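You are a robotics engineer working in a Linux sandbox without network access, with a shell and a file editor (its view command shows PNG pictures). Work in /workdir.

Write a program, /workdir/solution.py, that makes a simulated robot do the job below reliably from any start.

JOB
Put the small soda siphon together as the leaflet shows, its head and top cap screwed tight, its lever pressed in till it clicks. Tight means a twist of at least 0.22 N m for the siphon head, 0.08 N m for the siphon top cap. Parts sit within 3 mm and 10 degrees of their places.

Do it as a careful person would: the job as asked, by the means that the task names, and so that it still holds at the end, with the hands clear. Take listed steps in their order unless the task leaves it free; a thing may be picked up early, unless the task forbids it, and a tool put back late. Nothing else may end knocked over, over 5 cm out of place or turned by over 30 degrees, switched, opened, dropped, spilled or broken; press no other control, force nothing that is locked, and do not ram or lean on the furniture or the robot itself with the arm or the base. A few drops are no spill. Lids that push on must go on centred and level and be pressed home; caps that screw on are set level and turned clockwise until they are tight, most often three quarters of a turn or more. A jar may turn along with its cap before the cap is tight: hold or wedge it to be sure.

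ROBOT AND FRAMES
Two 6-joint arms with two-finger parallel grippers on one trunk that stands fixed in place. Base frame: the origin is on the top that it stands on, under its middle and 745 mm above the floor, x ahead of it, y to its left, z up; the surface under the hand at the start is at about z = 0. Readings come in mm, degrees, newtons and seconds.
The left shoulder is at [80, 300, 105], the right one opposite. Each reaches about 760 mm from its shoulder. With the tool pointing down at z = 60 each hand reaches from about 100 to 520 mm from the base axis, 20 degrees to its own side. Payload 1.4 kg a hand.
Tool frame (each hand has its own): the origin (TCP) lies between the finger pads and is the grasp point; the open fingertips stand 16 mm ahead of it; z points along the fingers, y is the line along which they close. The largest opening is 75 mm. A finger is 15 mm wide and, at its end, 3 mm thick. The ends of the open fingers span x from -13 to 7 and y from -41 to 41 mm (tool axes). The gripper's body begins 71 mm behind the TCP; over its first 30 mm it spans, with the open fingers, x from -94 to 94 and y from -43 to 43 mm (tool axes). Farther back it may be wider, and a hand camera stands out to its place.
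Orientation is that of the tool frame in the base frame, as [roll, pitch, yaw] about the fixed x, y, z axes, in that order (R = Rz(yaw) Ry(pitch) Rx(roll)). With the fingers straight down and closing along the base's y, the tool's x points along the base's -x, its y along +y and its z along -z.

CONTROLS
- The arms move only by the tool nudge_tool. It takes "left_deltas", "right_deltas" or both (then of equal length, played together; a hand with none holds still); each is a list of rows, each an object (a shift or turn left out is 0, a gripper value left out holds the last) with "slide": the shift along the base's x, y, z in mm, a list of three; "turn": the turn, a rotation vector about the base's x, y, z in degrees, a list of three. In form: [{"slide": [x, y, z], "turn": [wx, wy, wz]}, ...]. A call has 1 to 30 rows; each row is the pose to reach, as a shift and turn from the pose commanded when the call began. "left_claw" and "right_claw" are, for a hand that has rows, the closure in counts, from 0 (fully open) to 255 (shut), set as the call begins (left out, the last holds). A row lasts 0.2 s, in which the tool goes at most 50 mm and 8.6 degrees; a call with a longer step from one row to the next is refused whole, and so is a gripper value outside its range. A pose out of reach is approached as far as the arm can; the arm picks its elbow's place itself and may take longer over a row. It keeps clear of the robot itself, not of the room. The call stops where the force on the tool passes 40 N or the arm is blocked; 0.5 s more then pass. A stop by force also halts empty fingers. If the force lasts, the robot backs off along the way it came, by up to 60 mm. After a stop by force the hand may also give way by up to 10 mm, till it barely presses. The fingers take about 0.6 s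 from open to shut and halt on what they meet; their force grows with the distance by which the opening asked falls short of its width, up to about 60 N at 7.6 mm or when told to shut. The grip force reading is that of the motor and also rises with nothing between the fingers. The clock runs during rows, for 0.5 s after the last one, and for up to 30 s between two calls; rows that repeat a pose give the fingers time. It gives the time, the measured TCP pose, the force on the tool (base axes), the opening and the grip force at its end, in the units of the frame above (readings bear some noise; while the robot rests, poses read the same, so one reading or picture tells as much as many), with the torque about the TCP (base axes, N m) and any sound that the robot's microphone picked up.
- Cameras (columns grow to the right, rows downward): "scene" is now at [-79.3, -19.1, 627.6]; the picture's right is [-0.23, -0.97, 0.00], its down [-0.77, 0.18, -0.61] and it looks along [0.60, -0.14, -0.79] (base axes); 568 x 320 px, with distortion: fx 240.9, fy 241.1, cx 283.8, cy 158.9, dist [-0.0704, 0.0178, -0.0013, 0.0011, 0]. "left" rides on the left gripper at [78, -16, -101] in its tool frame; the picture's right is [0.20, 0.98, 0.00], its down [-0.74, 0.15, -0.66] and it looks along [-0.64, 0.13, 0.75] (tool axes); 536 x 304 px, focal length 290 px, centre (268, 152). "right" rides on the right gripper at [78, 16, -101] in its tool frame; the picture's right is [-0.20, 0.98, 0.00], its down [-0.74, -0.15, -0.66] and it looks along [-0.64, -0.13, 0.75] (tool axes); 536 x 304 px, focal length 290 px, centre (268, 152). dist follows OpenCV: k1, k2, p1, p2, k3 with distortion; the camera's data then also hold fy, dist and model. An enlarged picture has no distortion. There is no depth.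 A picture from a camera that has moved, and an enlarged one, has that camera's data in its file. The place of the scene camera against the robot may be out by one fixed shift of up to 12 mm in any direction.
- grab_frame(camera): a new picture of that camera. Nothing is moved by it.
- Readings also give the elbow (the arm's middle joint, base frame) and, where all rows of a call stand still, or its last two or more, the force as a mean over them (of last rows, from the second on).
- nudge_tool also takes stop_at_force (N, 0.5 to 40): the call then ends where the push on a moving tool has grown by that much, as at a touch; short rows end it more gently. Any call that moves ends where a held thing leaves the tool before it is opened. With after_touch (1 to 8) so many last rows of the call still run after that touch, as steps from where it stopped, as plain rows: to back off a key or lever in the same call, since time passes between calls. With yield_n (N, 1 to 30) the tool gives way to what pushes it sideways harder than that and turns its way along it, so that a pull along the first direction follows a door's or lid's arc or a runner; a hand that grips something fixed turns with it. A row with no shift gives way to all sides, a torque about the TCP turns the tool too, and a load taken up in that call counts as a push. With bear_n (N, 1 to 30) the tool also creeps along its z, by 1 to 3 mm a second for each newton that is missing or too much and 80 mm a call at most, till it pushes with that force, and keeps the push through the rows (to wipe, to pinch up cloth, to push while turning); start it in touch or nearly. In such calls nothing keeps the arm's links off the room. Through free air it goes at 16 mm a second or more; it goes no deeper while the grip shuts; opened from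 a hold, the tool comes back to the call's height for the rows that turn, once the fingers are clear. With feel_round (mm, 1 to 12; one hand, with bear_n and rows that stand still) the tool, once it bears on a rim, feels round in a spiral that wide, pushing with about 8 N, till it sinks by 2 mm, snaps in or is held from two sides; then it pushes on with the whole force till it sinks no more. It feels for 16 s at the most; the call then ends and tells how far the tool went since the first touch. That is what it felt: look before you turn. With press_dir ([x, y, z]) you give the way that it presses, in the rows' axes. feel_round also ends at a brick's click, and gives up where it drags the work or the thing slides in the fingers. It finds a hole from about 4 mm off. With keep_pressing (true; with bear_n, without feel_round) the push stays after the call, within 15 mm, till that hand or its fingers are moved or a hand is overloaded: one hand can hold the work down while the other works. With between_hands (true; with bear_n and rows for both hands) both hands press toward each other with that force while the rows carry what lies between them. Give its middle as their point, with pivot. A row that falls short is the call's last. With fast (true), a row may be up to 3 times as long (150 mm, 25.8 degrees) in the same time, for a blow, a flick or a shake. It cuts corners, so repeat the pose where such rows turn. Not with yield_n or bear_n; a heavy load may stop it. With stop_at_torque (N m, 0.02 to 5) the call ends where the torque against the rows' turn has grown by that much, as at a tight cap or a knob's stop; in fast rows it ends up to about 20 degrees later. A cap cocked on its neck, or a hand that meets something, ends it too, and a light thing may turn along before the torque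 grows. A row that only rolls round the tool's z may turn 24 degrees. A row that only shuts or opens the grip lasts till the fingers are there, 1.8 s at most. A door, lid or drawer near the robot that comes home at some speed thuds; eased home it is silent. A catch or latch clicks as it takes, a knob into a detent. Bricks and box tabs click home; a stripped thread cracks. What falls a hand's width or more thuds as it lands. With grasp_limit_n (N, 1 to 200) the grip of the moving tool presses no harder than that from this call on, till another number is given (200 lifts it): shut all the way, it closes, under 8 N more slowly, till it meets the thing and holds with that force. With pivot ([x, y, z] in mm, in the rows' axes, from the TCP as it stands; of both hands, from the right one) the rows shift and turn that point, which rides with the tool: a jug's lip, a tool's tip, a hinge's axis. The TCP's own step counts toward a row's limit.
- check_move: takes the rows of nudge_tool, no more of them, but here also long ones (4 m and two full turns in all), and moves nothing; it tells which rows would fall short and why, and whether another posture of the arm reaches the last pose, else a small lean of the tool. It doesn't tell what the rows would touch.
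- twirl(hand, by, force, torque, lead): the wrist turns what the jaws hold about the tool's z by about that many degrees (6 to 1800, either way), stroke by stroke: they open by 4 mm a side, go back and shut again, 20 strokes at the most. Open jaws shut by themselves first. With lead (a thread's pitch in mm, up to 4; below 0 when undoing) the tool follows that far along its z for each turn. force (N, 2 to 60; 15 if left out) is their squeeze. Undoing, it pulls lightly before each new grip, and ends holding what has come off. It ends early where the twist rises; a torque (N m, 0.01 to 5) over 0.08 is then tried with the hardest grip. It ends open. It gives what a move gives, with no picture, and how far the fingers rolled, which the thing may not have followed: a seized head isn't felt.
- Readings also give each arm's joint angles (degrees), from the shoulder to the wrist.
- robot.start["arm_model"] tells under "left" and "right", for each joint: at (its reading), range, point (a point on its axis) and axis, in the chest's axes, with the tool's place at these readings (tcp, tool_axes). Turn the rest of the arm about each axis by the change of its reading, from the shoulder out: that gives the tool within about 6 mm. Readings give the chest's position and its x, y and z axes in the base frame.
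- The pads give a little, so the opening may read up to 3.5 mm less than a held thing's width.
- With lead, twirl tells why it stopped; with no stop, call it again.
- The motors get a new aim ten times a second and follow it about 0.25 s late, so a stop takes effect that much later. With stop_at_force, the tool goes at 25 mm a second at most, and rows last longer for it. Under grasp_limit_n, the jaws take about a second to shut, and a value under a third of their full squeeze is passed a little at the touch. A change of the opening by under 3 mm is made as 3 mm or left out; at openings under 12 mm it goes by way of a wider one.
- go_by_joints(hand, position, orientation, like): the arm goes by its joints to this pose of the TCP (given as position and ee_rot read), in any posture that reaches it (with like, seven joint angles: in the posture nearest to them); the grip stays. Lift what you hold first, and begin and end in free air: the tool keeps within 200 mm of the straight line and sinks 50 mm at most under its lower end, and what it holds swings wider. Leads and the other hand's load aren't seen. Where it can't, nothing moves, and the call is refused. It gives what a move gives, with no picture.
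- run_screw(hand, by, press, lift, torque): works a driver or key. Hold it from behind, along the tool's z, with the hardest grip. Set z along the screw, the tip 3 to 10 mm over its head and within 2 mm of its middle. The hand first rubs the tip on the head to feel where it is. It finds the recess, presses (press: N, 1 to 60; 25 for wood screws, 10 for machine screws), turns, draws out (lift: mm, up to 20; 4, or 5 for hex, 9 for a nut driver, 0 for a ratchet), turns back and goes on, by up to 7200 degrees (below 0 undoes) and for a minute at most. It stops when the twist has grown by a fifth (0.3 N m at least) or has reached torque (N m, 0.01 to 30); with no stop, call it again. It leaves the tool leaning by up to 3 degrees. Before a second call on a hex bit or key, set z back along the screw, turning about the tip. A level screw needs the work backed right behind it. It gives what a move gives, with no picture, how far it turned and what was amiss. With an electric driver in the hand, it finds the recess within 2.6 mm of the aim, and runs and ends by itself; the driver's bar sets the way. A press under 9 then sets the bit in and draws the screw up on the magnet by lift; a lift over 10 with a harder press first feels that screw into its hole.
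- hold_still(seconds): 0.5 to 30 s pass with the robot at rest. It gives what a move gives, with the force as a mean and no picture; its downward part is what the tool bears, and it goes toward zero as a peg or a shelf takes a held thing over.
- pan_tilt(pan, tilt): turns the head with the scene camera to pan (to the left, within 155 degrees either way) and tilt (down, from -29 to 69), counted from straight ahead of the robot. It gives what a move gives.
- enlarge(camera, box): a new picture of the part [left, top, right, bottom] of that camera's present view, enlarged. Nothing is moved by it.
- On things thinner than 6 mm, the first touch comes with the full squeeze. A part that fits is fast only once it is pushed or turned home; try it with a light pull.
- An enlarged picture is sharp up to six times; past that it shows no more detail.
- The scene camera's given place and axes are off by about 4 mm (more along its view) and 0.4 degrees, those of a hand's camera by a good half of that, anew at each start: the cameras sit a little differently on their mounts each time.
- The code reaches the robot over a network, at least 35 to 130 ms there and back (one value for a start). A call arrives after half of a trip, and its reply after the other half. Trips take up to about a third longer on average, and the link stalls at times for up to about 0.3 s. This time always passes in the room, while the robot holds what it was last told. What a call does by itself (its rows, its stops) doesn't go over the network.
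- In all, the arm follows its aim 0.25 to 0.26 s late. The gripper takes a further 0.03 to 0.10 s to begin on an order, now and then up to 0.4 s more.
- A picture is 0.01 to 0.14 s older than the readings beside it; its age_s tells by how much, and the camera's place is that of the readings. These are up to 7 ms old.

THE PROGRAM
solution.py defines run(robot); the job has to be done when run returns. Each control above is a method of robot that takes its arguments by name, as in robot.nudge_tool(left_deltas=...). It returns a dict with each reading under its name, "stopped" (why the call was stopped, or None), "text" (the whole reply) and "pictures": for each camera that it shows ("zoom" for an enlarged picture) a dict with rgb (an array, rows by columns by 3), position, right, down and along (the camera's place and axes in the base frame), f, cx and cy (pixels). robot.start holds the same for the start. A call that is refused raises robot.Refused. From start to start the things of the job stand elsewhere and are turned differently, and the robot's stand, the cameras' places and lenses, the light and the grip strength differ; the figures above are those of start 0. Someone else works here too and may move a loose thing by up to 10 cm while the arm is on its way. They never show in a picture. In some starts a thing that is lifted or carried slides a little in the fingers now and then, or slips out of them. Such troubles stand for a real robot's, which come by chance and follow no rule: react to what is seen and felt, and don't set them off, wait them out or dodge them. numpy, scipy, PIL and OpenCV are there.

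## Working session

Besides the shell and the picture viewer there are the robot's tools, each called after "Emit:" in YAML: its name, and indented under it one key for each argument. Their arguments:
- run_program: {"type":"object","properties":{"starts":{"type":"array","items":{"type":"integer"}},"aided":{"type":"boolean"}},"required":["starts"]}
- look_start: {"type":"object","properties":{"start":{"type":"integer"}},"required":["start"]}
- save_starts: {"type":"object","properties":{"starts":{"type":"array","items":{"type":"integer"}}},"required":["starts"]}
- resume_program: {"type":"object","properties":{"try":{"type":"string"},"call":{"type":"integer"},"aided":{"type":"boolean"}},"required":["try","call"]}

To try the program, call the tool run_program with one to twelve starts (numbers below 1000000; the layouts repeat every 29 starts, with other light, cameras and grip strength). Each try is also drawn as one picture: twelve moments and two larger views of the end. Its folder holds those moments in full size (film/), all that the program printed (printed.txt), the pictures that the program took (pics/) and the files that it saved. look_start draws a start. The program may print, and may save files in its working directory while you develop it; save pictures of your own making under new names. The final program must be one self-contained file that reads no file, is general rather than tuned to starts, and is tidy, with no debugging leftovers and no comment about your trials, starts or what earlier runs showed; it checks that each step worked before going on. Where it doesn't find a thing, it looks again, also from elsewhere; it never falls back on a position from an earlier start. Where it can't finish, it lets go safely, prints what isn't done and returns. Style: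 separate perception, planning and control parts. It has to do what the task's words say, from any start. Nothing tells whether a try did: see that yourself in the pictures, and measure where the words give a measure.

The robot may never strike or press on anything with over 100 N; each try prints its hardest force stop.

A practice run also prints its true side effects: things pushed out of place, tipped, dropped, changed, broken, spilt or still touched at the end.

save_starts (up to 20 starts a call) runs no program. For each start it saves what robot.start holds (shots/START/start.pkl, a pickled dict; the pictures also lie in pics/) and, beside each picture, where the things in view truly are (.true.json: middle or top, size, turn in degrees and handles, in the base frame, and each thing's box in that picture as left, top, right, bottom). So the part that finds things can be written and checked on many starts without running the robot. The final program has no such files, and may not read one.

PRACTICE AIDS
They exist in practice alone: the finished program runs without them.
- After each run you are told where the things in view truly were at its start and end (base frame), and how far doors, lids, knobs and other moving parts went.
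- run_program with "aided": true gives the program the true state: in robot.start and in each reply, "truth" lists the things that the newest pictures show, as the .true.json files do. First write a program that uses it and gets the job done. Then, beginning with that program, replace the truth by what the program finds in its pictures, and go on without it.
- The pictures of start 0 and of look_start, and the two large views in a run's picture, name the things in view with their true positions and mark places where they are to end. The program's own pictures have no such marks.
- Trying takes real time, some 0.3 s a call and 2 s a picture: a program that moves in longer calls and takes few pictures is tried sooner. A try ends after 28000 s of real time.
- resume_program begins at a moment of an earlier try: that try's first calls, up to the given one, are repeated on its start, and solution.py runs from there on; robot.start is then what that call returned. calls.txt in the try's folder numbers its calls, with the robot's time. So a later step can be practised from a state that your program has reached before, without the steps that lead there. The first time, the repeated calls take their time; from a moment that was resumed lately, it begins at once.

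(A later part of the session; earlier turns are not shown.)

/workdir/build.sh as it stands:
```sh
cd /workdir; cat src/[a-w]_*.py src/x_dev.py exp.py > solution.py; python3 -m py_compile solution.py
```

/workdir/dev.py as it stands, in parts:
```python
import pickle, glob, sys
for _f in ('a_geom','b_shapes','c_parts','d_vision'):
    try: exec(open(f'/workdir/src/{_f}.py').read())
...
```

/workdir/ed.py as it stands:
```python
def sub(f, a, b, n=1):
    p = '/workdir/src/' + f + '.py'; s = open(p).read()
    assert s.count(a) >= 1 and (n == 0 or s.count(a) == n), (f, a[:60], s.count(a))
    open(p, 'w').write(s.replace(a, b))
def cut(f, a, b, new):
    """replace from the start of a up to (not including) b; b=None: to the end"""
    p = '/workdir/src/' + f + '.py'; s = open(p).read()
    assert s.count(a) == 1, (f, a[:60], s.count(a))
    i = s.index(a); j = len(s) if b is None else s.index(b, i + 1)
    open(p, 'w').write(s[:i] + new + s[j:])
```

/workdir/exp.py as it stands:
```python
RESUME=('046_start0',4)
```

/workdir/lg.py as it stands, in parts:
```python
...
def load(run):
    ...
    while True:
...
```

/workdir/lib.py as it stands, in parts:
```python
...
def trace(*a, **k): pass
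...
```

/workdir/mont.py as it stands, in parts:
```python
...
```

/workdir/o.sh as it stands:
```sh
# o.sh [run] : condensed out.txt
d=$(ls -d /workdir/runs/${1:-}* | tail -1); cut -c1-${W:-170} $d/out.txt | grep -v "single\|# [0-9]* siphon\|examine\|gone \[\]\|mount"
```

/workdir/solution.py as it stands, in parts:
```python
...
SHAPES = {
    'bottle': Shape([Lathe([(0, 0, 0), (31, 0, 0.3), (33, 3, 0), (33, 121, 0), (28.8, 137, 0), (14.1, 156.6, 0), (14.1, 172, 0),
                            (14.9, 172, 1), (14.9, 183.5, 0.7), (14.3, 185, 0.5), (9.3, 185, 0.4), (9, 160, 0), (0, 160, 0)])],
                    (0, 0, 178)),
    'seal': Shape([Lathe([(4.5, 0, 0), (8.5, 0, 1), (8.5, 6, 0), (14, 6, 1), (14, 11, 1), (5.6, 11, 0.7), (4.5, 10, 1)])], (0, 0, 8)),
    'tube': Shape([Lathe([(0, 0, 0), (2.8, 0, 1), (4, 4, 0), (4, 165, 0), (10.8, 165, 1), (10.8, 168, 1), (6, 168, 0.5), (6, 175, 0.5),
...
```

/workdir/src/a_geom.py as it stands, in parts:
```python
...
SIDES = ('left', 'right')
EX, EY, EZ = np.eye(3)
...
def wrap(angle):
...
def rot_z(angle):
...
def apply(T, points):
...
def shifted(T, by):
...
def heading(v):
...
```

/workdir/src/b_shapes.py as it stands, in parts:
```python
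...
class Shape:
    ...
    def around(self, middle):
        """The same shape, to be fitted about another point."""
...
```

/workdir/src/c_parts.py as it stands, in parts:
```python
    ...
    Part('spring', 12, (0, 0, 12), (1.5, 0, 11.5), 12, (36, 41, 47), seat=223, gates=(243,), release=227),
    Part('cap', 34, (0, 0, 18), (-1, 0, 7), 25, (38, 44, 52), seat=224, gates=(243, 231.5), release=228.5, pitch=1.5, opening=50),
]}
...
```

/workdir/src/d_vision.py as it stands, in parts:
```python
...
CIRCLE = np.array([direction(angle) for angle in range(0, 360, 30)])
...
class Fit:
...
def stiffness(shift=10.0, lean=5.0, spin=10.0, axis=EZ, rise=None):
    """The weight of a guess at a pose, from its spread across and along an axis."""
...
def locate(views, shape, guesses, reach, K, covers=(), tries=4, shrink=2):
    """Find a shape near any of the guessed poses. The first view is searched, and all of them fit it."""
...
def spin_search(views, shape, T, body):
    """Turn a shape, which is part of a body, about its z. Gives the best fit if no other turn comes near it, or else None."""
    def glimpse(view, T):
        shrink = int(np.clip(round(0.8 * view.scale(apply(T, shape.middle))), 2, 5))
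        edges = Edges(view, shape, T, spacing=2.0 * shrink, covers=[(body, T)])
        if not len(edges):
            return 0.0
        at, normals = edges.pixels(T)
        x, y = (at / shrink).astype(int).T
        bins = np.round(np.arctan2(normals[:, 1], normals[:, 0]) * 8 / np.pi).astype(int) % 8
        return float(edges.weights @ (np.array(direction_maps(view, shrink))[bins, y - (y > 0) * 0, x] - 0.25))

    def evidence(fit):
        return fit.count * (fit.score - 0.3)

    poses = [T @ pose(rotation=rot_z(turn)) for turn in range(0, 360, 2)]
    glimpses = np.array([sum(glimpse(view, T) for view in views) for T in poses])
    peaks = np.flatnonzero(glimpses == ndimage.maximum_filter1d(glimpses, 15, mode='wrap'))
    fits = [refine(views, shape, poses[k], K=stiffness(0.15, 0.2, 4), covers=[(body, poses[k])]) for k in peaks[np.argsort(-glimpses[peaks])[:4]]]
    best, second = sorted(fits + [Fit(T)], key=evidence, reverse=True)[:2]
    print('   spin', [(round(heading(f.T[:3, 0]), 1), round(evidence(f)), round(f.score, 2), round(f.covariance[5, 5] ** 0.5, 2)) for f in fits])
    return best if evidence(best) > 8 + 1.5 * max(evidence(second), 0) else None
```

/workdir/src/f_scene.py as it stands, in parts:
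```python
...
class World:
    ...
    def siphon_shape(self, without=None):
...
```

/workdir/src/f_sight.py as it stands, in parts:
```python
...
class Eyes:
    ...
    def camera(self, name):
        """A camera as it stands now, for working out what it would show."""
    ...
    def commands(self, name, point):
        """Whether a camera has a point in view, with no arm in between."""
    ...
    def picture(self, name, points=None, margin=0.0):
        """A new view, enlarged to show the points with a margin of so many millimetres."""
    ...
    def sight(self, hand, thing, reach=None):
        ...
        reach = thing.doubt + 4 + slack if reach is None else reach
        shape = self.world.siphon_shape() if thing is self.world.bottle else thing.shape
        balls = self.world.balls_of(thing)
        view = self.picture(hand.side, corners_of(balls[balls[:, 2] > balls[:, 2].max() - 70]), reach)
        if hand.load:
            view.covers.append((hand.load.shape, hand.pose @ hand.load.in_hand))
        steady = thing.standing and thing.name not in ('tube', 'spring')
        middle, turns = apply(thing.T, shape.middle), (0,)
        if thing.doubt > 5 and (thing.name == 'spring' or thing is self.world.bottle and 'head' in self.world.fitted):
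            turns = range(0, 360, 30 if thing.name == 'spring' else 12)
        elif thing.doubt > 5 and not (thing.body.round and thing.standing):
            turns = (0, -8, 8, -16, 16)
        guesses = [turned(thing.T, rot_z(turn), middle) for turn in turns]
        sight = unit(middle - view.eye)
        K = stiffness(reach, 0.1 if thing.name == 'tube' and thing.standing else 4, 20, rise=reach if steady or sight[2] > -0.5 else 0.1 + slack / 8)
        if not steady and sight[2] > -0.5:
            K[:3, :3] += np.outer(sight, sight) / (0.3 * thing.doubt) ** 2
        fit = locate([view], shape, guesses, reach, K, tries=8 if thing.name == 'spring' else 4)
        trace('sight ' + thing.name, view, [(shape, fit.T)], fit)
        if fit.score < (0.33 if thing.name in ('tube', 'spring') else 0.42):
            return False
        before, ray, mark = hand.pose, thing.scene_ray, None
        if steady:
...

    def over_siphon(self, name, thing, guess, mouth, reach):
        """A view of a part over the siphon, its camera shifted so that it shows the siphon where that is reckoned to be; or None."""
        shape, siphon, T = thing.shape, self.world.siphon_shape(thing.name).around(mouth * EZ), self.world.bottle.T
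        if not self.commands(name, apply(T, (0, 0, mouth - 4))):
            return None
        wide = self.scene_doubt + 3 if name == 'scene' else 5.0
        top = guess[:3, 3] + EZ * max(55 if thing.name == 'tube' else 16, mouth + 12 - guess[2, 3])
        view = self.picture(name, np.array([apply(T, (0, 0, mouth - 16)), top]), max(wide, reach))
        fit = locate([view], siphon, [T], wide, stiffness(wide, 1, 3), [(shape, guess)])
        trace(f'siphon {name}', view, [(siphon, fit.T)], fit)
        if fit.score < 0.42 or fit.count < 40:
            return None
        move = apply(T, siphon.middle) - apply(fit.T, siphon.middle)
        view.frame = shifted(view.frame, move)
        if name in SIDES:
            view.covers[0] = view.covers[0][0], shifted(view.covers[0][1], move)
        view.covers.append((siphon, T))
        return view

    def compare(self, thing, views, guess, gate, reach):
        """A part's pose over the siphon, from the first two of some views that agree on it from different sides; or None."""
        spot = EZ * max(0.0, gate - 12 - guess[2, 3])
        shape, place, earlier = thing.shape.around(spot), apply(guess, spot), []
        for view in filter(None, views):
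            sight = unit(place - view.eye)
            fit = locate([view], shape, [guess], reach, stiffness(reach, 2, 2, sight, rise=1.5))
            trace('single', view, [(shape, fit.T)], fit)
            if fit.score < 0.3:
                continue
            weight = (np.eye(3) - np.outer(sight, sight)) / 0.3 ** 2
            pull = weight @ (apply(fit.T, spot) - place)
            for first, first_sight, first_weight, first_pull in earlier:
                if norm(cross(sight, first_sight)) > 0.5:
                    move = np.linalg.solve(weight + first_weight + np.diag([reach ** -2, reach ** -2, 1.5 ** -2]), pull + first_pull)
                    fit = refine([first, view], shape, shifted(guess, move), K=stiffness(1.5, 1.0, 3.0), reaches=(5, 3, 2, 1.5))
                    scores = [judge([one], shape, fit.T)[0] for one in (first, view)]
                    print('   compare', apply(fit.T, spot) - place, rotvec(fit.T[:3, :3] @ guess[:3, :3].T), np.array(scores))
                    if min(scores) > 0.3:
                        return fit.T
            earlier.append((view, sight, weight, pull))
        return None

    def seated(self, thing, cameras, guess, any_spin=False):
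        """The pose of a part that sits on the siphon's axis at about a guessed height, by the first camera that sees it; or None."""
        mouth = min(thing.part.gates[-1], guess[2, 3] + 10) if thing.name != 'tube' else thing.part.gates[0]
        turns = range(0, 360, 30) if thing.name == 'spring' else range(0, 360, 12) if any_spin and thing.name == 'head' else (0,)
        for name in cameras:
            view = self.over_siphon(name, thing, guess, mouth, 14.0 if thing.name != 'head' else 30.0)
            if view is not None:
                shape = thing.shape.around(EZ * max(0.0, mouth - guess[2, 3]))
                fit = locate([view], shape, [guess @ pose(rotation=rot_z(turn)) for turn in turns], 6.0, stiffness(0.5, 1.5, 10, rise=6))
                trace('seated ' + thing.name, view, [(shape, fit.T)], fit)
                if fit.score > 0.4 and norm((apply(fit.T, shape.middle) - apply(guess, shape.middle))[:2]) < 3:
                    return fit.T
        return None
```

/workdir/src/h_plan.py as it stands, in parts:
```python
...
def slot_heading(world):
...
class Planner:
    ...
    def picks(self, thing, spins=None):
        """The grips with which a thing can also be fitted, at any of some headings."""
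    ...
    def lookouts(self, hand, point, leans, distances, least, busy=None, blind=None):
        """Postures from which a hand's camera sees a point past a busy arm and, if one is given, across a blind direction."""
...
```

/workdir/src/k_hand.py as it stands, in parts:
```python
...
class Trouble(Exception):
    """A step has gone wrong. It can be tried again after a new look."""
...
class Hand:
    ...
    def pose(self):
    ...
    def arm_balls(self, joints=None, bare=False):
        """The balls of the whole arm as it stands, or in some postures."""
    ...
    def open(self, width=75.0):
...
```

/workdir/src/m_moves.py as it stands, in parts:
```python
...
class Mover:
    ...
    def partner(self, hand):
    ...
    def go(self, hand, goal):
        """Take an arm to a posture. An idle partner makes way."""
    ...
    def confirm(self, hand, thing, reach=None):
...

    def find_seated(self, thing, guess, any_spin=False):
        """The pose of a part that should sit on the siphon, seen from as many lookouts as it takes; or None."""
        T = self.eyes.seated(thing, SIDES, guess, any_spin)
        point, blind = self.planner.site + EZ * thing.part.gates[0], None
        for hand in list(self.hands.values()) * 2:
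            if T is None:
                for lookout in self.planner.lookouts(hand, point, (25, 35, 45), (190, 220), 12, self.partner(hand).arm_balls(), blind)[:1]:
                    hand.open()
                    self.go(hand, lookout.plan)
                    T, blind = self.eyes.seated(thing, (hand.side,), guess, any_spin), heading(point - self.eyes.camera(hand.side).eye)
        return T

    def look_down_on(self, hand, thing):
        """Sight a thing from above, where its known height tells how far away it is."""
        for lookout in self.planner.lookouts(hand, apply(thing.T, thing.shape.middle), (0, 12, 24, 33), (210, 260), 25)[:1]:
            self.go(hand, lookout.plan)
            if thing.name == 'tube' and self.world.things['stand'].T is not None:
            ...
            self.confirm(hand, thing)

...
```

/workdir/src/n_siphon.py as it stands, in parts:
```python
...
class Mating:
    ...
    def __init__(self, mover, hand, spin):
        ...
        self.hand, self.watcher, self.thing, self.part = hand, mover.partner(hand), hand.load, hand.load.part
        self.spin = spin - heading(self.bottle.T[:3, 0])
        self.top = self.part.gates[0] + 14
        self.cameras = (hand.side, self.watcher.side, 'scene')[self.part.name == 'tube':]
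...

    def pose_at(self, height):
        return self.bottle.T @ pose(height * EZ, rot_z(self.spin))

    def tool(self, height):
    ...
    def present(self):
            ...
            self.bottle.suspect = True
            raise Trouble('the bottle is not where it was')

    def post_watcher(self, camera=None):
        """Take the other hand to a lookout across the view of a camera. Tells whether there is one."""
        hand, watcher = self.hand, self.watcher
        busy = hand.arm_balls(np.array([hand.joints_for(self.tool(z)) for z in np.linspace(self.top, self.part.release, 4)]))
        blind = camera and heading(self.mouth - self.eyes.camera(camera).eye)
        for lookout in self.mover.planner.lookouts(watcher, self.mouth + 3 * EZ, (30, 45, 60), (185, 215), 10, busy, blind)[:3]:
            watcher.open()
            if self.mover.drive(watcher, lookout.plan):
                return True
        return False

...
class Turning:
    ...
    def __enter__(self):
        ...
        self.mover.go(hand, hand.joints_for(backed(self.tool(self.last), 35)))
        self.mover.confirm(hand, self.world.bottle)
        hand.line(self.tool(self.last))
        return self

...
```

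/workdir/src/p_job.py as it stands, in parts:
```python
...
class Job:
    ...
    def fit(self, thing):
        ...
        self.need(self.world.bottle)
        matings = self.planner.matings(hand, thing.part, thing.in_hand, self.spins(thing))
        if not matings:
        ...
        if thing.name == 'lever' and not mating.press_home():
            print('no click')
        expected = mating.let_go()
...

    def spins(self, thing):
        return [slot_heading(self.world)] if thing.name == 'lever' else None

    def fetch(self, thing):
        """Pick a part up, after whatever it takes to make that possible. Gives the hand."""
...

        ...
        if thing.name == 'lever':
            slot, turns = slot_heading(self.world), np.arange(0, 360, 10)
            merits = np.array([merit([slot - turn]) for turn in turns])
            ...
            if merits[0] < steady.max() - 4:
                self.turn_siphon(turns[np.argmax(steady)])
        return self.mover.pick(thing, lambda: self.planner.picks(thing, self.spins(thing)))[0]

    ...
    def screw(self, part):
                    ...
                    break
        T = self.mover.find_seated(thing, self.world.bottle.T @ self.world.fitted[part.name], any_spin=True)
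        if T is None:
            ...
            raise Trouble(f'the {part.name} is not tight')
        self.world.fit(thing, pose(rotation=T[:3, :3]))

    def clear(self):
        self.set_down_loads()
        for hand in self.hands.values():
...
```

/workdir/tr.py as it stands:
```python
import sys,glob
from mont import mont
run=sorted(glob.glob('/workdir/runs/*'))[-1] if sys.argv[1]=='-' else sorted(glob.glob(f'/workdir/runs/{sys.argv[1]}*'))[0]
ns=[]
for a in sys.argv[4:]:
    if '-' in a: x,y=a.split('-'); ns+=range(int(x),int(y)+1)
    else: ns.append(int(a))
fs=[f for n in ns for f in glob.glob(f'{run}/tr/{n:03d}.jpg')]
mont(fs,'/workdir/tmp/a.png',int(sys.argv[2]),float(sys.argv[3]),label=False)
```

```bash
cd /workdir && cat > e1.py <<'EOF'
from ed import *
sub('d_vision',"[bins, y - (y > 0) * 0, x] - 0.25))","[bins, y, x] - 0.25))")
sub('d_vision',"        x, y = (at / shrink).astype(int).T\n","        x, y = (at / shrink).astype(int).T\n")
sub('d_vision',"evidence(best) > 8 + 1.5","evidence(best) > 5 + 1.5")
sub('d_vision',"round(f.covariance[5, 5] ** 0.5, 2)","round(float(f.covariance[5, 5]) ** 0.5, 2)")
sub('f_sight',"""        if thing.doubt > 5 and (thing.name == 'spring' or thing is self.world.bottle and 'head' in self.world.fitted):
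            turns = range(0, 360, 30 if thing.name == 'spring' else 12)
""","""        if thing.doubt > 5 and thing.name == 'spring':
            turns = range(0, 360, 30)
""")
cut('f_sight','    def over_siphon(','    def compare(','''    def aligned(self, name, siphon, points, margin, covers=()):
        """A view of some points, its camera shifted so that it shows the siphon where that is reckoned to be; or None."""
        T, wide = self.world.bottle.T, self.scene_doubt + 3 if name == 'scene' else 5.0
        if not self.commands(name, apply(T, siphon.middle - 4 * EZ)):
            return None
        view = self.picture(name, points, max(wide, margin))
        fit = locate([view], siphon, [T], wide, stiffness(wide, 1, 3), covers)
        trace(f'siphon {name}', view, [(siphon, fit.T)], fit)
        if fit.score < 0.42 or fit.count < 40:
            return None
        move = apply(T, siphon.middle) - apply(fit.T, siphon.middle)
        view.frame = shifted(view.frame, move)
        if name in SIDES:
            view.covers[0] = view.covers[0][0], shifted(view.covers[0][1], move)
        return view

    def over_siphon(self, name, thing, guess, mouth, reach):
        """An aligned view of a part over the siphon's mouth, or None."""
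        siphon, T = self.world.siphon_shape(thing.name).around(mouth * EZ), self.world.bottle.T
        top = guess[:3, 3] + EZ * max(55 if thing.name == 'tube' else 16, mouth + 12 - guess[2, 3])
        view = self.aligned(name, siphon, np.array([apply(T, (0, 0, mouth - 16)), top]), reach, [(thing.shape, guess)])
        if view is not None:
            view.covers.append((siphon, T))
        return view

    def find_spout(self, cameras):
        """Measure which way the head's spout points. Tells whether the cameras showed that."""
        bottle, head = self.world.bottle, self.world.bottle.T @ self.world.fitted['head']
        siphon, points = self.world.siphon_shape().around(215 * EZ), apply(head, np.vstack([50 * CIRCLE + 20 * EZ, 60 * EZ]))
        loads = [(hand.load.shape, hand.pose @ hand.load.in_hand) for hand in self.hands.values() if hand.load]
        views = list(filter(None, (self.aligned(name, siphon, points, 5.0, loads) for name in cameras)))
        for view in views:
            view.covers += loads
        fit = spin_search(views, SHAPES['spout'], head, SHAPES['head']) if views else None
        if fit is not None:
            bottle.T = pose(bottle.T[:3, 3], rot_z(heading(fit.T[:3, 0])))
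        return fit is not None

''')
sub('f_sight',"def seated(self, thing, cameras, guess, any_spin=False):","def seated(self, thing, cameras, guess):")
sub('f_sight',"range(0, 360, 30) if thing.name == 'spring' else range(0, 360, 12) if any_spin and thing.name == 'head' else (0,)","range(0, 360, 30) if thing.name == 'spring' else (0,)")
cut('m_moves','    def find_seated(','    def look_down_on(','''    def round_siphon(self, height):
        """The cameras that may show the siphon at a height: first all as they stand, then each hand's from lookouts."""
        yield SIDES + ('scene',)
        point, blind = self.planner.site + EZ * height, None
        for hand in list(self.hands.values()) * 2:
            busy = self.partner(hand).arm_balls()
            for lookout in self.planner.lookouts(hand, point, (25, 35, 45), (190, 220), 12, busy, blind)[:1] if hand.idle else ():
                hand.open()
                self.go(hand, lookout.plan)
                blind = heading(point - self.eyes.camera(hand.side).eye)
                yield (hand.side,)

    def find_seated(self, thing, guess):
        """The pose of a part that should sit on the siphon, seen from as many lookouts as it takes; or None."""
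        poses = (self.eyes.seated(thing, cameras[:2], guess) for cameras in self.round_siphon(thing.part.gates[0]))
        return next((T for T in poses if T is not None), None)

    def find_slot(self):
        """The heading of the slot for the lever, seen from as many lookouts as it takes."""
        if not any(map(self.eyes.find_spout, self.round_siphon(205))):
            self.world.bottle.suspect = True
            raise Trouble('the spout cannot be seen')
        return slot_heading(self.world)

''')
sub('n_siphon',"        self.spin = spin - heading(self.bottle.T[:3, 0])\n","        self.spin = spin\n")
sub('n_siphon',"        return self.bottle.T @ pose(height * EZ, rot_z(self.spin))\n","        return pose(self.bottle.T[:3, 3] + height * EZ, rot_z(self.spin))\n")
sub('n_siphon',"""            raise Trouble('the bottle is not where it was')

""","""            raise Trouble('the bottle is not where it was')
        if self.part.name == 'lever':
            self.face_slot()

    def face_slot(self):
        self.eyes.find_spout(self.cameras)
        if abs(wrap(slot_heading(self.mover.world) - self.spin)) > 12:
            raise Trouble('the slot is not where it was')
        self.spin = slot_heading(self.mover.world)

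""")
sub('p_job',"slot, turns = slot_heading(self.world), np.arange","slot, turns = self.mover.find_slot(), np.arange")
sub('p_job',"""                self.mover.confirm(hand, self.world.bottle)
                left =""","""                self.mover.confirm(hand, self.world.bottle)
                self.eyes.find_spout((hand.side, 'scene'))
                left =""")
sub('p_job',"self.world.bottle.T @ self.world.fitted[part.name], any_spin=True)","self.world.bottle.T @ self.world.fitted[part.name])")
sub('p_job',"""        self.world.fit(thing, pose(rotation=T[:3, :3]))
""","""        self.world.fit(thing, pose(rotation=T[:3, :3]))
        if part.name == 'head':
            self.mover.find_slot()
""")
EOF
python3 e1.py && echo "RESUME=('047_start0',7)" > exp.py && sh build.sh && grep -n "hold_still" runs/047*/calls.txt | cut -c1-80
```

```text
29:29 35.1 s hold_still
30:30 36.8 s hold_still
83:83 84.4 s hold_still
84:84 85.4 s hold_still
126:126 131.3 s hold_still
127:127 132.3 s hold_still
194:194 214.0 s hold_still
320:320 426.2 s hold_still
364:364 477.2 s hold_still
```

Emit:
resume_program:
  try: "047_start0"
  call: 364

```text
start 0: the program ran to its end; ended at 979 s after 340 calls; force stops 0; side effects: none; picture: runs/048_start0/film.png
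truly, at the start (base frame, mm): small siphon bottle middle [331.0, 57.0, 93.0], turned 171.0 degrees; neck seal middle [259.0, 216.0, 6.0], turned -167.0 degrees; dip tube middle [496.0, -14.0, 100.0], turned -170.0 degrees; valve plunger middle [358.0, -58.0, 19.0], turned -108.0 degrees; valve spring middle [438.0, -229.0, 8.0], turned 137.0 degrees; siphon head middle [396.0, -142.0, 13.0], turned -134.0 degrees; siphon lever middle [205.0, -148.0, 7.0], turned -41.0 degrees; siphon top cap middle [224.0, -15.0, 14.0], turned 165.0 degrees; tube stand middle [496.0, -14.0, 25.0], turned -170.0 degrees; siphon leaflet middle [755.0, -280.0, 133.0], turned -178.0 degrees
truly, at the end (base frame, mm): small siphon bottle middle [324.0, 55.0, 93.0], turned -38.0 degrees; valve plunger middle [324.0, 55.0, 224.0], turned 53.0 degrees; valve spring middle [323.0, 55.0, 231.0], turned -168.0 degrees; siphon head middle [310.0, 68.0, 202.0], turned -42.0 degrees; siphon lever middle [345.0, 38.0, 225.0], turned -39.0 degrees; siphon top cap middle [324.0, 55.0, 238.0], turned 170.0 degrees; tube stand middle [495.0, -13.0, 25.0], turned -170.0 degrees
The siphon is put together.
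```

```bash
cd /workdir && W=175 sh o.sh | grep -v "hover\|compare\|  foot\|inspect\|in hand" | cut -c1-175
```

```text
===== STEP 7 put the lever in place: call 365 clock 478.2 real 265 cpu 1
   spin [(-13.8, 37, 0.55, 0.22), (-120.2, -7, 0.23, 0.51), (-179.8, -4, 0.24, 0.35), (-146.4, 1, 0.31, 0.33)]
lever merits [-99. -99. -99. -99. -99. -99. -99. -99. -99. -99. -99. -99. -99. -99. -99. -99. -99.  36.  39.  41.  42.  43.  42.  41.  38.  34. -99. -99. -99. -99. -99. -99. -
  # 4 sight bottle 0.67 n278 [329.47  55.66  -1.2 ] axis [0.15 0.13]
  # 5 sight bottle 0.67 n276 [331.08  55.72   1.03] axis [-0.34 -0.02]
   spin [(-13.3, 21, 0.69, 0.17), (38.6, -3, 0.22, 0.28), (73.2, 0, 0.3, 0.39), (-47.0, -7, 0.22, 0.39)]
stroke head h 172.5 span 95 short 0.2 twist 0.00 own 0.08 E -0.08 w 24.5
  # 7 sight bottle 0.64 n265 [329.07  59.3    0.19] axis [-0.11 -0.26]
   spin [(-108.6, 10, 0.5, 0.6), (-70.2, -6, 0.21, 0.74), (42.0, -5, 0.21, 0.4), (68.5, -3, 0.26, 0.4)]
stroke head h 172.5 span 95 short 0.3 twist 0.00 own 0.05 E -0.14 w 24.5
  # 9 sight bottle 0.60 n277 [327.33  59.12   0.18] axis [-0.33  0.07]
   spin [(157.2, 0, 0.29, 0.35), (66.9, -10, 0.18, 0.38), (43.5, -4, 0.23, 0.31), (98.7, -7, 0.23, 0.88)]
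stroke head h 172.5 span 20 short -0.1 twist 0.00 own 0.02 E -0.15 w 24.8
  # 11 sight bottle 0.62 n283 [322.47  54.24   0.11] axis [-0.02 -0.01]
   spin [(138.5, 12, 0.46, 0.55), (95.0, -3, 0.27, 0.57), (40.4, -6, 0.19, 0.39), (0.8, -3, 0.19, 1.31)]
  # 13 sight lever 0.72 n179 [ 180.97 -132.3    -1.06] axis [-0.46  1.48]
approach lever left 2 merit 44 lean 36 [-75.84  28.61  96.57  25.13 -19.92 -31.16]
  # 14 sight lever 0.74 n195 [ 180.9  -129.38    0.85] axis [-0.27  0.5 ]
  # 15 sight lever 0.71 n302 [ 182.   -128.27   -0.04] axis [-0.18  0.43]
at grasp t552.2 left p [ 196.38 -142.75   17.99] lag [-0.83 -0.09  2.4 ] E [ 0.17 -0.14 -0.94  0.02] F [0.8 0.  0.3] M [ 0.02 -0.01  0.02] w 34.9 0.0 None {}
lifted t555.9 left p [ 196.4  -142.85   38.93] lag [-1.29 -0.52 -3.79] E [-0.4   0.62  1.18  0.01] F [ 0.4  0.1 -0.5] M [-0.03  0.   -0.02] w 13.0 40.5 None {}
  # 18 sight bottle 0.80 n59 [320.26  51.63  -0.86] axis [0.51 0.39]
  # 19 sight bottle 0.60 n120 [322.03  52.71   1.23] axis [-0.94 -0.16]
   spin [(112.6, 17, 0.84, 1.08), (-60.8, 12, 0.54, 1.02), (10.0, -4, 0.2, 0.28), (-154.7, 3, 0.65, 0.99)]
descend 238 foot [ -0.34  -0.34 238.73] t590.6 left p [337.99  38.42 257.85] lag [ 0.18 -0.17  0.38] E [ 0.36 -0.26 -0.02  0.05] F [ 1.9 -1.6  3.1] M [0.04 0.03 0.02] w 13.0 4
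descend 235.5 foot [ -0.15   0.03 235.43] t592.1 left p [338.21  38.82 254.56] lag [ 0.78  0.66 -0.93] E [ 0.02 -0.03  0.34  0.04] F [ 5.5 -4.8  6.4] M [0.07 0.08 0.03] w 13.0
descend 226.5 foot [ -0.21   0.12 225.49] t601.2 left p [338.86  38.3  243.78] lag [-0.03  0.17 -1.18] E [-0.06 -0.23  0.36 -0.03] F [ 2.1 -1.9  4.1] M [0.07 0.09 0.02] w 13.0
descend 222 foot [ -0.39   0.28 222.52] t602.1 left p [338.68  38.42 240.77] lag [-0.03  0.52 -1.23] E [ 0.01 -0.3   0.35 -0.02] F [ 0.6 -1.   1.2] M [0.04 0.01 0.05] w 13.0 4
press 6 foot [ -0.95   0.29 218.56] t604.2 left p [338.06  38.45 236.89] lag [-1.35 -0.17 -1.13] E [-0.16 -0.14 -5.9  -0.03] F [-2.9  5.   0.5] M [-0.07  0.19 -0.05] w 13.0 40
press 9 foot [ -1.     0.52 218.46] t605.5 left p [338.    38.68 236.8 ] lag [-0.46  1.2  -1.24] E [-0.2  -0.05 -8.93  0.  ] F [ 3.2 -4.4 13.4] M [0.23 0.24 0.06] w 13.0 40.4 
press 12 foot [ -0.84   0.87 217.85] t607.0 left p [338.24  38.97 236.06] lag [-0.06  1.23 -1.72] E [ -0.23  -0.09 -11.78  -0.  ] F [ 2.1 -3.6 14.6] M [0.08 0.02 0.09] w 13.0 
press 15 foot [ -1.89   1.96 216.7 ] t608.4 left p [337.28  39.92 234.7 ] lag [-1.24  0.89 -2.43] E [ -0.19  -0.11 -14.69   0.02] F [-1.1  3.  11. ] M [-0.02 -0.03 -0.03] w 13
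  SOUND 464 snap
press 18 foot [ -1.43   1.89 215.32] t609.7 left p [337.75  39.81 233.28] lag [ 0.07  1.15 -3.63] E [ -0.6    0.13 -17.24   0.02] F [-2.1  1.4 13.1] M [-0.09 -0.21  0.03] w 13
  # 34 seated lever 0.73 n116 [321.27  53.3  218.98] axis [0.12 0.08]
seated lever (array([-0.18, -0.04,  0.98]), array([0.12, 0.08]))
===== STEP 8 put the spring in place: call 470 clock 619.7 real 374 cpu 27
  # 35 sight spring 0.54 n319 [ 432.42 -229.83    1.  ] axis [-0.24 -0.06]
approach spring right 35 merit 46 lean 36 [ 10.03   4.12 128.99   7.39  -3.01  -3.65]
  # 36 sight spring 0.58 n361 [ 431.53 -229.99    1.16] axis [0.88 0.25]
  # 37 sight spring 0.56 n362 [ 431.36 -229.89    0.81] axis [1.23 0.07]
at grasp t636.9 right p [ 426.63 -229.74   23.16] lag [ 0.09  1.41 -0.22] E [-0.19 -0.09  0.23  0.02] F [ 0.4  0.2 -0.3] M [ 0.    0.04 -0.04] w 34.6 0.0 None {}
lifted t641.5 right p [ 424.35 -230.8    45.29] lag [-1.84 -0.08 -2.85] E [-0.72 -0.09  1.13  0.02] F [-0.2 -0.8 -1.1] M [ 0.02 -0.06  0.02] w 12.2 9.1 None {}
  # 40 sight bottle 0.63 n232 [321.97  53.03  -1.34] axis [0.31 0.  ]
  # 41 sight bottle 0.72 n127 [320.7   50.8    0.16] axis [0.27 0.46]
descend 238 foot [  0.24   0.38 237.91] t675.1 right p [318.22  45.77 261.46] lag [-0.05  1.47 -1.79] E [ 0.08  0.49  0.78 -0.01] F [-3.6 -4.2 -6.6] M [ 0.01 -0.04  0.  ] w 12
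descend 227 foot [  0.14   0.25 227.05] t676.5 right p [318.09  45.56 250.57] lag [-0.03  1.16 -2.59] E [-0.18 -0.04  0.83  0.01] F [1.1 2.8 1.6] M [-0.04 -0.02 -0.01] w 12.2 
  # 51 seated spring 0.66 n150 [321.98  51.53 223.56] axis [-0.46  0.26]
seated spring (array([-0.35, -0.44,  0.56]), array([-0.46,  0.26]))
===== STEP 9 put the cap in place: call 520 clock 683.0 real 417 cpu 40
  # 52 sight cap 0.74 n179 [220.83 -14.64  -1.33] axis [-0.7  -0.39]
approach cap left 33 merit 46 lean 38 [-62.04   0.58 134.05   8.39  -1.8   -4.04]
  # 53 sight cap 0.76 n202 [219.7  -14.62  -0.15] axis [-0.2   0.12]
  # 54 sight cap 0.66 n224 [219.55 -14.65  -0.84] axis [-0.18 -0.22]
at grasp t701.6 left p [216.12  -9.48  22.64] lag [-0.51  1.54 -2.03] E [-0.62  0.28  0.91  0.05] F [ 1.   0.2 -1.4] M [-0.02 -0.03  0.  ] w 49.7 0.0 None {}
lifted t705.6 left p [214.43  -7.8   44.79] lag [-1.36  2.   -2.8 ] E [-0.27  0.25  0.92 -0.02] F [ 0.8 -0.7 -2. ] M [-0.04  0.01  0.  ] w 33.1 22.6 None {}
  # 57 sight bottle 0.65 n176 [322.5   54.22  -0.53] axis [-0.   -0.37]
  # 58 sight bottle 0.57 n230 [325.57  52.63  -1.96] axis [-0.48  0.75]
descend 238 foot [ -0.58   0.51 237.57] t730.3 left p [318.11  57.18 259.67] lag [-0.77 -0.   -1.29] E [ 0.26 -0.07  0.39 -0.01] F [ 1.8 -1.   1.8] M [0.02 0.02 0.04] w 33.1 2
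descend 235.5 foot [ -0.11   0.24 235.46] t731.2 left p [318.58  56.91 257.56] lag [-0.57 -0.56 -0.89] E [ 0.32 -0.11  0.36 -0.02] F [ 2.  -0.4  0.6] M [0.   0.04 0.03] w 33.1
descend 228.5 foot [ -0.42   0.16 228.73] t744.8 left p [317.62  57.51 251.41] lag [-0.44  0.32 -0.82] E [ 0.05 -0.26  0.23  0.02] F [ 1.2 -0.6  2.9] M [0.03 0.07 0.  ] w 33.1
  # 74 seated cap 0.67 n208 [322.3   53.13 228.71] axis [ 0.07 -0.16]
seated cap (array([ 0.31, -0.24,  0.21]), array([ 0.07, -0.16]))
===== STEP 10 screw the cap tight: call 577 clock 750.2 real 465 cpu 56
  # 75 sight bottle 0.67 n416 [320.21  52.34  -0.79] axis [ 0.01 -0.29]
holding t762.2 right p [317.37  44.68 115.07] lag [-0.95  0.6   0.1 ] E [-0.06 -0.54  0.11  0.01] F [ 0.1 -1.2 -0.6] M [ 0.07 -0.04  0.03] w 64.4 35.5 None {}
  # 76 sight bottle 0.74 n157 [319.89  55.24  -0.43] axis [ 0.21 -0.53]
stroke cap h 228.7 span 90 short 0.9 twist 0.11 own 0.00 E -0.25 holder -0.08 w 32.8
stroke cap h 228.3 span 90 short 0.6 twist 0.11 own 0.06 E -0.20 holder -0.06 w 32.8
stroke cap h 228.0 span 90 short 0.2 twist 0.06 own 0.07 E -0.09 holder -0.01 w 32.8
stroke cap h 227.6 span 90 short 0.4 twist 0.09 own 0.05 E -0.11 holder -0.10 w 32.8
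stroke cap h 227.2 span 90 short 0.7 twist 0.12 own 0.06 E -0.22 holder -0.09 w 32.8
stroke cap h 226.8 span 90 short 0.7 twist 0.10 own 0.07 E -0.20 holder -0.02 w 32.8
stroke cap h 226.5 span 90 short 0.3 twist 0.06 own 0.09 E -0.16 holder 0.06 w 32.8
stroke cap h 226.1 span 90 short 0.3 twist 0.09 own 0.04 E -0.17 holder -0.05 w 32.8
stroke cap h 225.7 span 90 short 0.7 twist 0.12 own 0.12 E -0.23 holder -0.01 w 32.8
stroke cap h 225.4 span 90 short 0.6 twist 0.12 own 0.10 E -0.20 holder -0.07 w 32.8
stroke cap h 225.0 span 90 short 0.5 twist 0.09 own 0.08 E -0.15 holder -0.05 w 32.8
stroke cap h 224.6 span 90 short 0.6 twist 0.18 own 0.22 E -0.24 holder -0.08 w 32.8
stroke cap h 224.2 span 90 short 0.9 twist 0.33 own 0.40 E -0.32 holder -0.27 w 32.8
stroke cap h 224.0 span 90 short 1.5 twist 0.44 own 0.49 E -0.52 holder -0.32 w 32.4
stroke cap h 224.0 span 90 short 1.2 twist 0.46 own 0.57 E -0.47 holder -0.33 w 32.4
  # 78 seated cap 0.68 n210 [320.67  53.84 224.31] axis [-0.01 -0.21]
screwed [320.67  53.84 224.31] 14.664797801540004
===== STEP 11 take the hands clear: call 702 clock 971.7 real 720 cpu 59
The siphon is put together.
```

View /workdir/runs/048_start0/film.png

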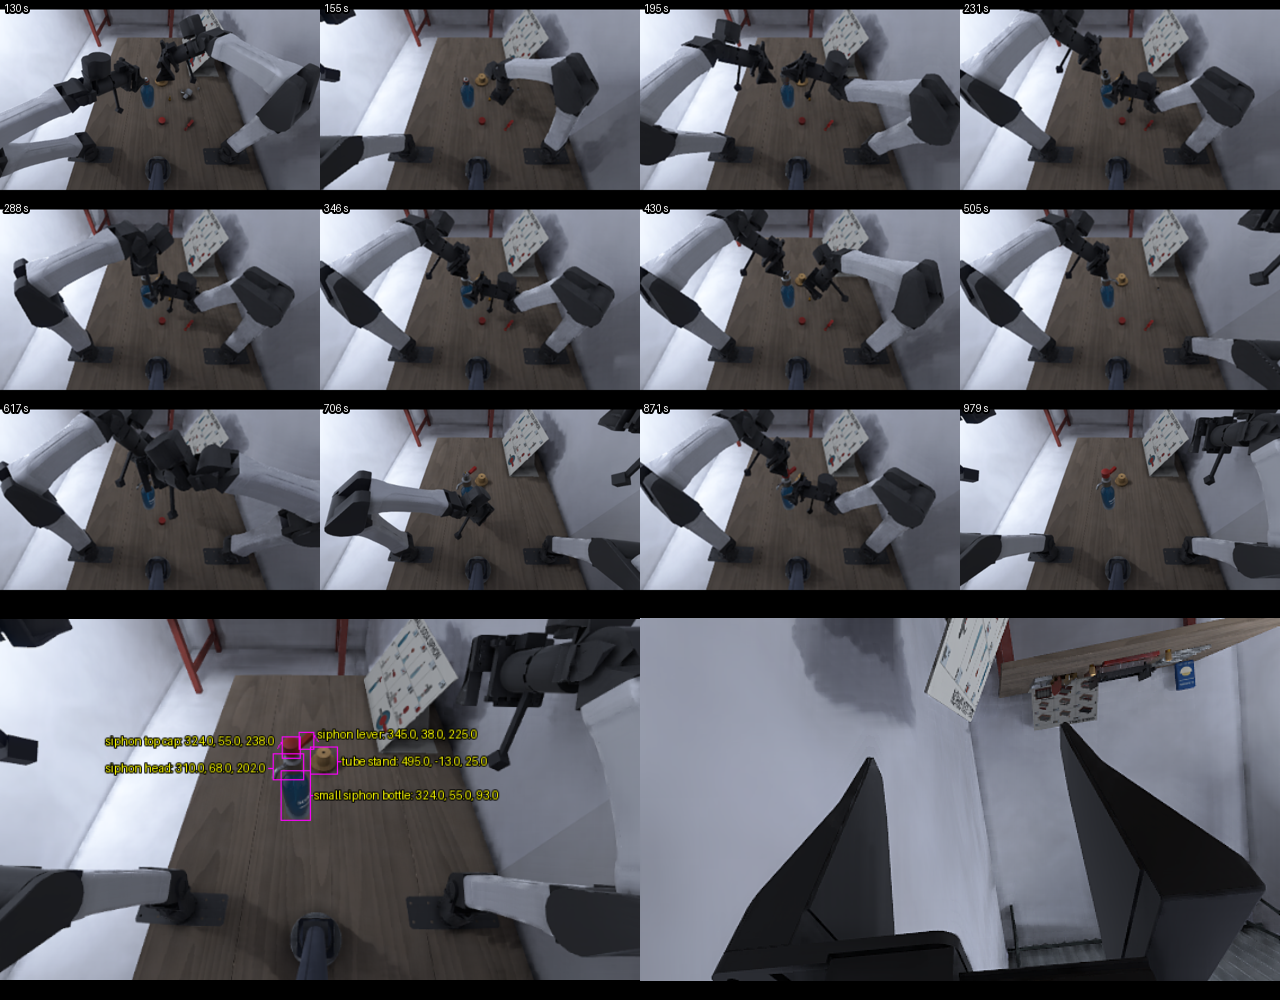

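```bash
cd /workdir && grep "# \(1\|2\|3\|6\|8\|10\|12\|20\|21\|22\) siphon" runs/048*/out.txt; python3 tr.py 048 3 0.55 1-3 6 10 12 20-22
```

```text
  # 1 siphon left 0.55 n335 [330.94  56.13   0.05] axis [-0.2   0.08]
  # 2 siphon right 0.59 n262 [329.4   55.56  -0.68] axis [0.31 0.08]
  # 3 siphon scene 0.65 n325 [328.99  56.14  -0.51] axis [ 0.29 -0.18]
  # 6 siphon left 0.68 n377 [330.57  56.47   0.34] axis [-0.26 -0.13]
  # 8 siphon left 0.64 n373 [329.34  58.56   0.11] axis [-0.23 -0.05]
  # 10 siphon left 0.55 n369 [326.8   59.62   0.13] axis [-0.19 -0.11]
  # 12 siphon left 0.61 n360 [322.51  54.36   0.17] axis [-0.08 -0.06]
  # 20 siphon right 0.64 n171 [317.11  50.77  -0.81] axis [0.65 0.42]
  # 21 siphon left 0.67 n236 [322.48  54.15  -0.4 ] axis [-0.12 -0.26]
```

View /workdir/tmp/a.png

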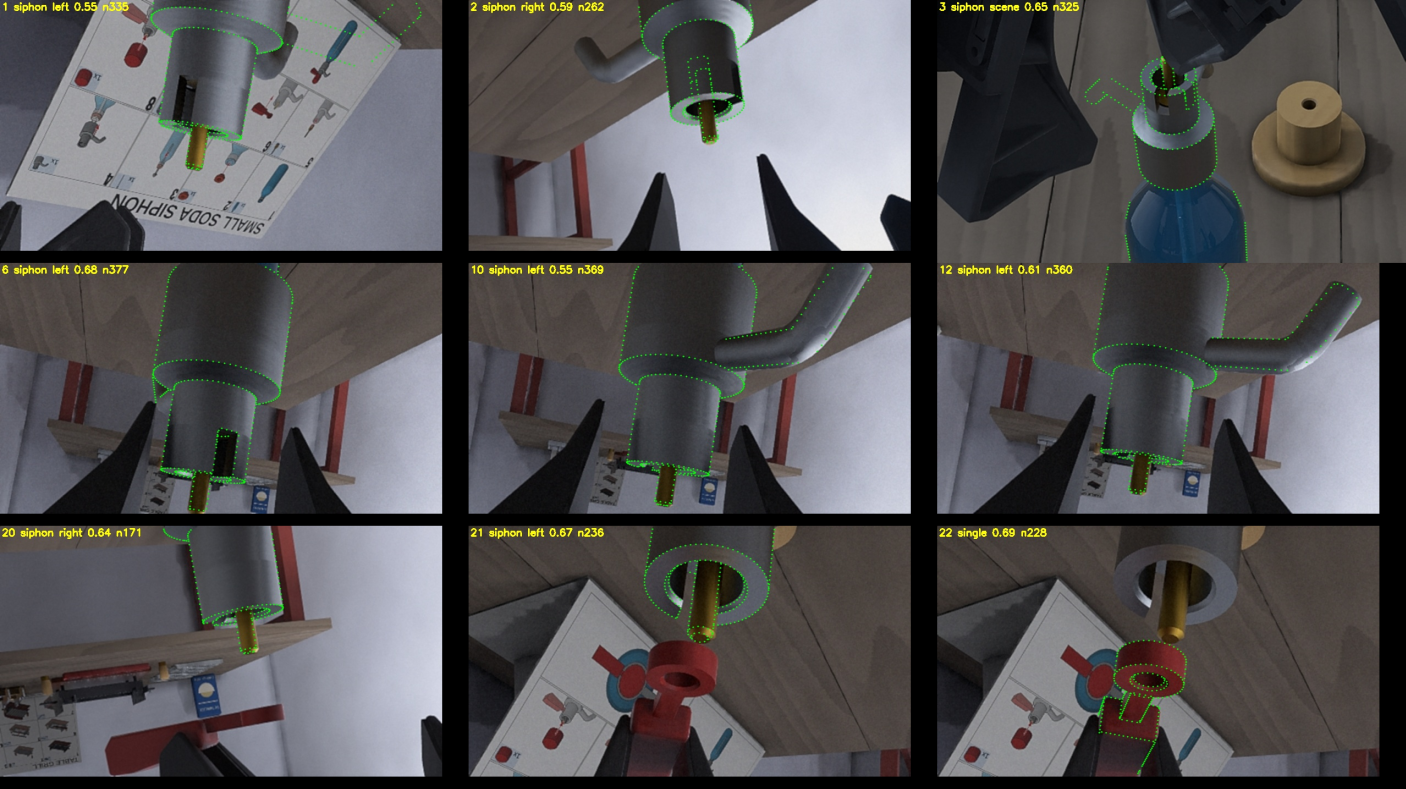

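```bash
cd /workdir && cat > e1.py <<'EOF'
from ed import *
cut('n_siphon',"        if self.part.name == 'lever':\n            self.face_slot()","    def post_watcher(","\n")
sub('f_sight',"            view.covers += loads\n","            view.covers += loads + [(self.world.siphon_shape('head'), bottle.T)]\n")
sub('f_sight',"thing.name == 'tube' and thing.standing else 4, 20, rise","thing.name == 'tube' and thing.standing else 4, 1 if thing is self.world.bottle else 20, rise")
sub('p_job',"                self.eyes.find_spout((hand.side, 'scene'))\n","")
sub('p_job',"thing.in_hand, self.spins(thing))","thing.in_hand, [self.mover.find_slot()] if thing.name == 'lever' else None)")
sub('p_job',"""    def spins(self, thing):
        return [slot_heading(self.world)] if thing.name == 'lever' else None

""","")
sub('p_job',"lambda: self.planner.picks(thing, self.spins(thing)))[0]","lambda: self.planner.picks(thing, [slot_heading(self.world)] if thing.name == 'lever' else None))[0]")
sub('c_parts',"(-1, 0, 7), 25, (38","(-1, 0, 7), 20, (38")
sub('x_dev',"'no click')","'no click', 'Traceback')")
EOF
python3 e1.py && sed -n 40,52p src/n_siphon.py && echo "" > exp.py && sh build.sh
```

```text
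        mover.check_load(hand)
        cameras = [name for name in self.cameras if name != self.watcher.side and eyes.commands(name, self.mouth)]
        seen = hand.side in cameras and eyes.sight(hand, self.bottle)
        if not (self.post_watcher(*cameras[:1]) and eyes.sight(self.watcher, self.bottle) or seen):
            self.bottle.suspect = True
            raise Trouble('the bottle is not where it was')

    def post_watcher(self, camera=None):
        """Take the other hand to a lookout across the view of a camera. Tells whether there is one."""
        hand, watcher = self.hand, self.watcher
        busy = hand.arm_balls(np.array([hand.joints_for(self.tool(z)) for z in np.linspace(self.top, self.part.release, 4)]))
        blind = camera and heading(self.mouth - self.eyes.camera(camera).eye)
        for lookout in self.mover.planner.lookouts(watcher, self.mouth + 3 * EZ, (30, 45, 60), (185, 215), 10, busy, blind)[:3]:
```

Emit:
run_program:
  starts: [2,3,9,10]

```text
start 2: the program ran to its end; ended at 1005 s after 707 calls; force stops 0; side effects: none; picture: runs/049_start2/film.png
truly, at the start (base frame, mm): small siphon bottle middle [200.0, 26.0, 93.0], turned -77.0 degrees; neck seal middle [355.0, 370.0, 6.0], turned 173.0 degrees; dip tube middle [390.0, 261.0, 100.0], turned -54.0 degrees; valve plunger middle [315.0, -205.0, 19.0], turned 25.0 degrees; siphon head middle [233.0, 130.0, 13.0], turned 17.0 degrees; siphon lever middle [455.0, -92.0, 7.0], turned 84.0 degrees; siphon top cap middle [484.0, -216.0, 14.0], turned 53.0 degrees; tube stand middle [390.0, 261.0, 25.0], turned -54.0 degrees; bicarbonate box middle [655.0, -470.0, 85.0], turned -100.0 degrees; siphon leaflet middle [595.0, 448.0, 133.0], turned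 -93.0 degrees
truly, at the end (base frame, mm): small siphon bottle middle [197.0, 23.0, 93.0], turned 33.0 degrees; dip tube middle [196.0, 23.0, 113.0], turned 64.0 degrees; siphon head middle [207.0, 6.0, 202.0], turned 121.0 degrees; siphon lever middle [184.0, 46.0, 225.0], turned 120.0 degrees; siphon top cap middle [197.0, 23.0, 238.0], turned 112.0 degrees
The siphon is put together.

start 3: the program ran to its end; ended at 334 s after 260 calls; force stops 0; side effects: none; picture: runs/049_start3/film.png
truly, at the start (base frame, mm): small siphon bottle middle [108.0, -132.0, 93.0], turned 127.0 degrees; neck seal middle [374.0, 27.0, 6.0], turned 121.0 degrees; dip tube middle [330.0, 127.0, 100.0], turned -85.0 degrees; valve plunger middle [141.0, -236.0, 19.0], turned -140.0 degrees; siphon head middle [199.0, 248.0, 13.0], turned -7.0 degrees; siphon lever middle [487.0, -218.0, 7.0], turned 26.0 degrees; siphon top cap middle [252.0, -361.0, 14.0], turned -132.0 degrees; siphon leaflet middle [557.0, 363.0, 133.0], turned -95.0 degrees; tube stand middle [330.0, 127.0, 25.0], turned -85.0 degrees; bicarbonate box middle [605.0, -520.0, 85.0], turned -100.0 degrees
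truly, at the end (base frame, mm): small siphon bottle middle [241.0, -18.0, 93.0], turned 127.0 degrees; valve plunger middle [141.0, -236.0, 19.0], turned -140.0 degrees; siphon head middle [227.0, -32.0, 211.0], turned 47.0 degrees; siphon lever middle [487.0, -218.0, 7.0], turned 26.0 degrees; siphon top cap middle [252.0, -361.0, 14.0], turned -132.0 degrees
Trouble: the seal is not where it was
Trouble: the right hand fell short of its goal
Trouble: the head is not where it was
Trouble: the head is not where it was
Trouble: there is no way to grip the head
Trouble: there is no way to grip the head
Trouble: there is no way to grip the head
Not done: put the head in place; screw the head tight; put the plunger in place; put the lever in place; put t

start 9: the program ran to its end; ended at 611 s after 482 calls; force stops 0; side effects: none; picture: runs/049_start9/film.png
truly, at the start (base frame, mm): small siphon bottle middle [394.0, -171.0, 93.0], turned 25.0 degrees; neck seal middle [308.0, 256.0, 6.0], turned -13.0 degrees; dip tube middle [400.0, 276.0, 100.0], turned -121.0 degrees; valve plunger middle [209.0, 181.0, 19.0], turned 4.0 degrees; siphon head middle [357.0, 441.0, 13.0], turned -47.0 degrees; siphon lever middle [299.0, -68.0, 7.0], turned 11.0 degrees; siphon top cap middle [402.0, 71.0, 14.0], turned 75.0 degrees; tube stand middle [400.0, 276.0, 25.0], turned -121.0 degrees; siphon leaflet middle [611.0, 387.0, 133.0], turned -85.0 degrees; bicarbonate box middle [655.0, -470.0, 85.0], turned -100.0 degrees
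truly, at the end (base frame, mm): small siphon bottle middle [260.0, 59.0, 93.0], turned 26.0 degrees; valve plunger middle [260.0, 58.0, 224.0], turned 19.0 degrees; valve spring middle [379.0, -24.0, 8.0], turned -121.0 degrees; siphon head middle [240.0, 60.0, 202.0], turned -3.0 degrees; siphon lever middle [280.0, -119.0, 7.0], turned 0.0 degrees; siphon top cap middle [402.0, 71.0, 14.0], turned 75.0 degrees
Trouble: the left hand is held back
Trouble: the left hand fell short of its goal
Trouble: the spout cannot be seen
Trouble: the spout cannot be seen
Trouble: the spout cannot be seen
Trouble: the spout cannot be seen
Trouble: the spout cannot be seen
Trouble: the spout cannot be seen
Not done: put the lever in place; put the spring in place; put the cap in place; screw the cap tight; take the

start 10: the program ran to its end; ended at 603 s after 429 calls; force stops 0; side effects: none; picture: runs/049_start10/film.png
truly, at the start (base frame, mm): small siphon bottle middle [130.0, -74.0, 93.0], turned -75.0 degrees; neck seal middle [157.0, 166.0, 6.0], turned 84.0 degrees; dip tube middle [335.0, 155.0, 100.0], turned -76.0 degrees; valve plunger middle [185.0, -246.0, 19.0], turned 142.0 degrees; valve spring middle [385.0, -234.0, 8.0], turned 156.0 degrees; siphon head middle [241.0, 282.0, 13.0], turned 96.0 degrees; siphon lever middle [252.0, -229.0, 7.0], turned 139.0 degrees; siphon top cap middle [432.0, 24.0, 14.0], turned -142.0 degrees; tube stand middle [335.0, 154.0, 25.0], turned -76.0 degrees; siphon leaflet middle [521.0, 444.0, 133.0], turned -86.0 degrees; bicarbonate box middle [555.0, -470.0, 85.0], turned -100.0 degrees
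truly, at the end (base frame, mm): small siphon bottle middle [302.0, -6.0, 93.0], turned -86.0 degrees; valve plunger middle [303.0, -7.0, 224.0], turned -173.0 degrees; siphon head middle [284.0, -12.0, 202.0], turned 16.0 degrees; siphon lever middle [252.0, -229.0, 7.0], turned 139.0 degrees; siphon top cap middle [432.0, 24.0, 14.0], turned -142.0 degrees; tube stand middle [334.0, 155.0, 25.0], turned -76.0 degrees
Trouble: the left hand is held back
Trouble: the left hand fell short of its goal
Trouble: the left hand is held back
Trouble: the left hand fell short of its goal
Trouble: the left hand fell short of its goal
Trouble: nudge_tool was refused: row 1 steps farther than a row can; nothing moved
Not done: put the lever in place; put the spring in place; put the cap in place; screw the cap tight; take the
```

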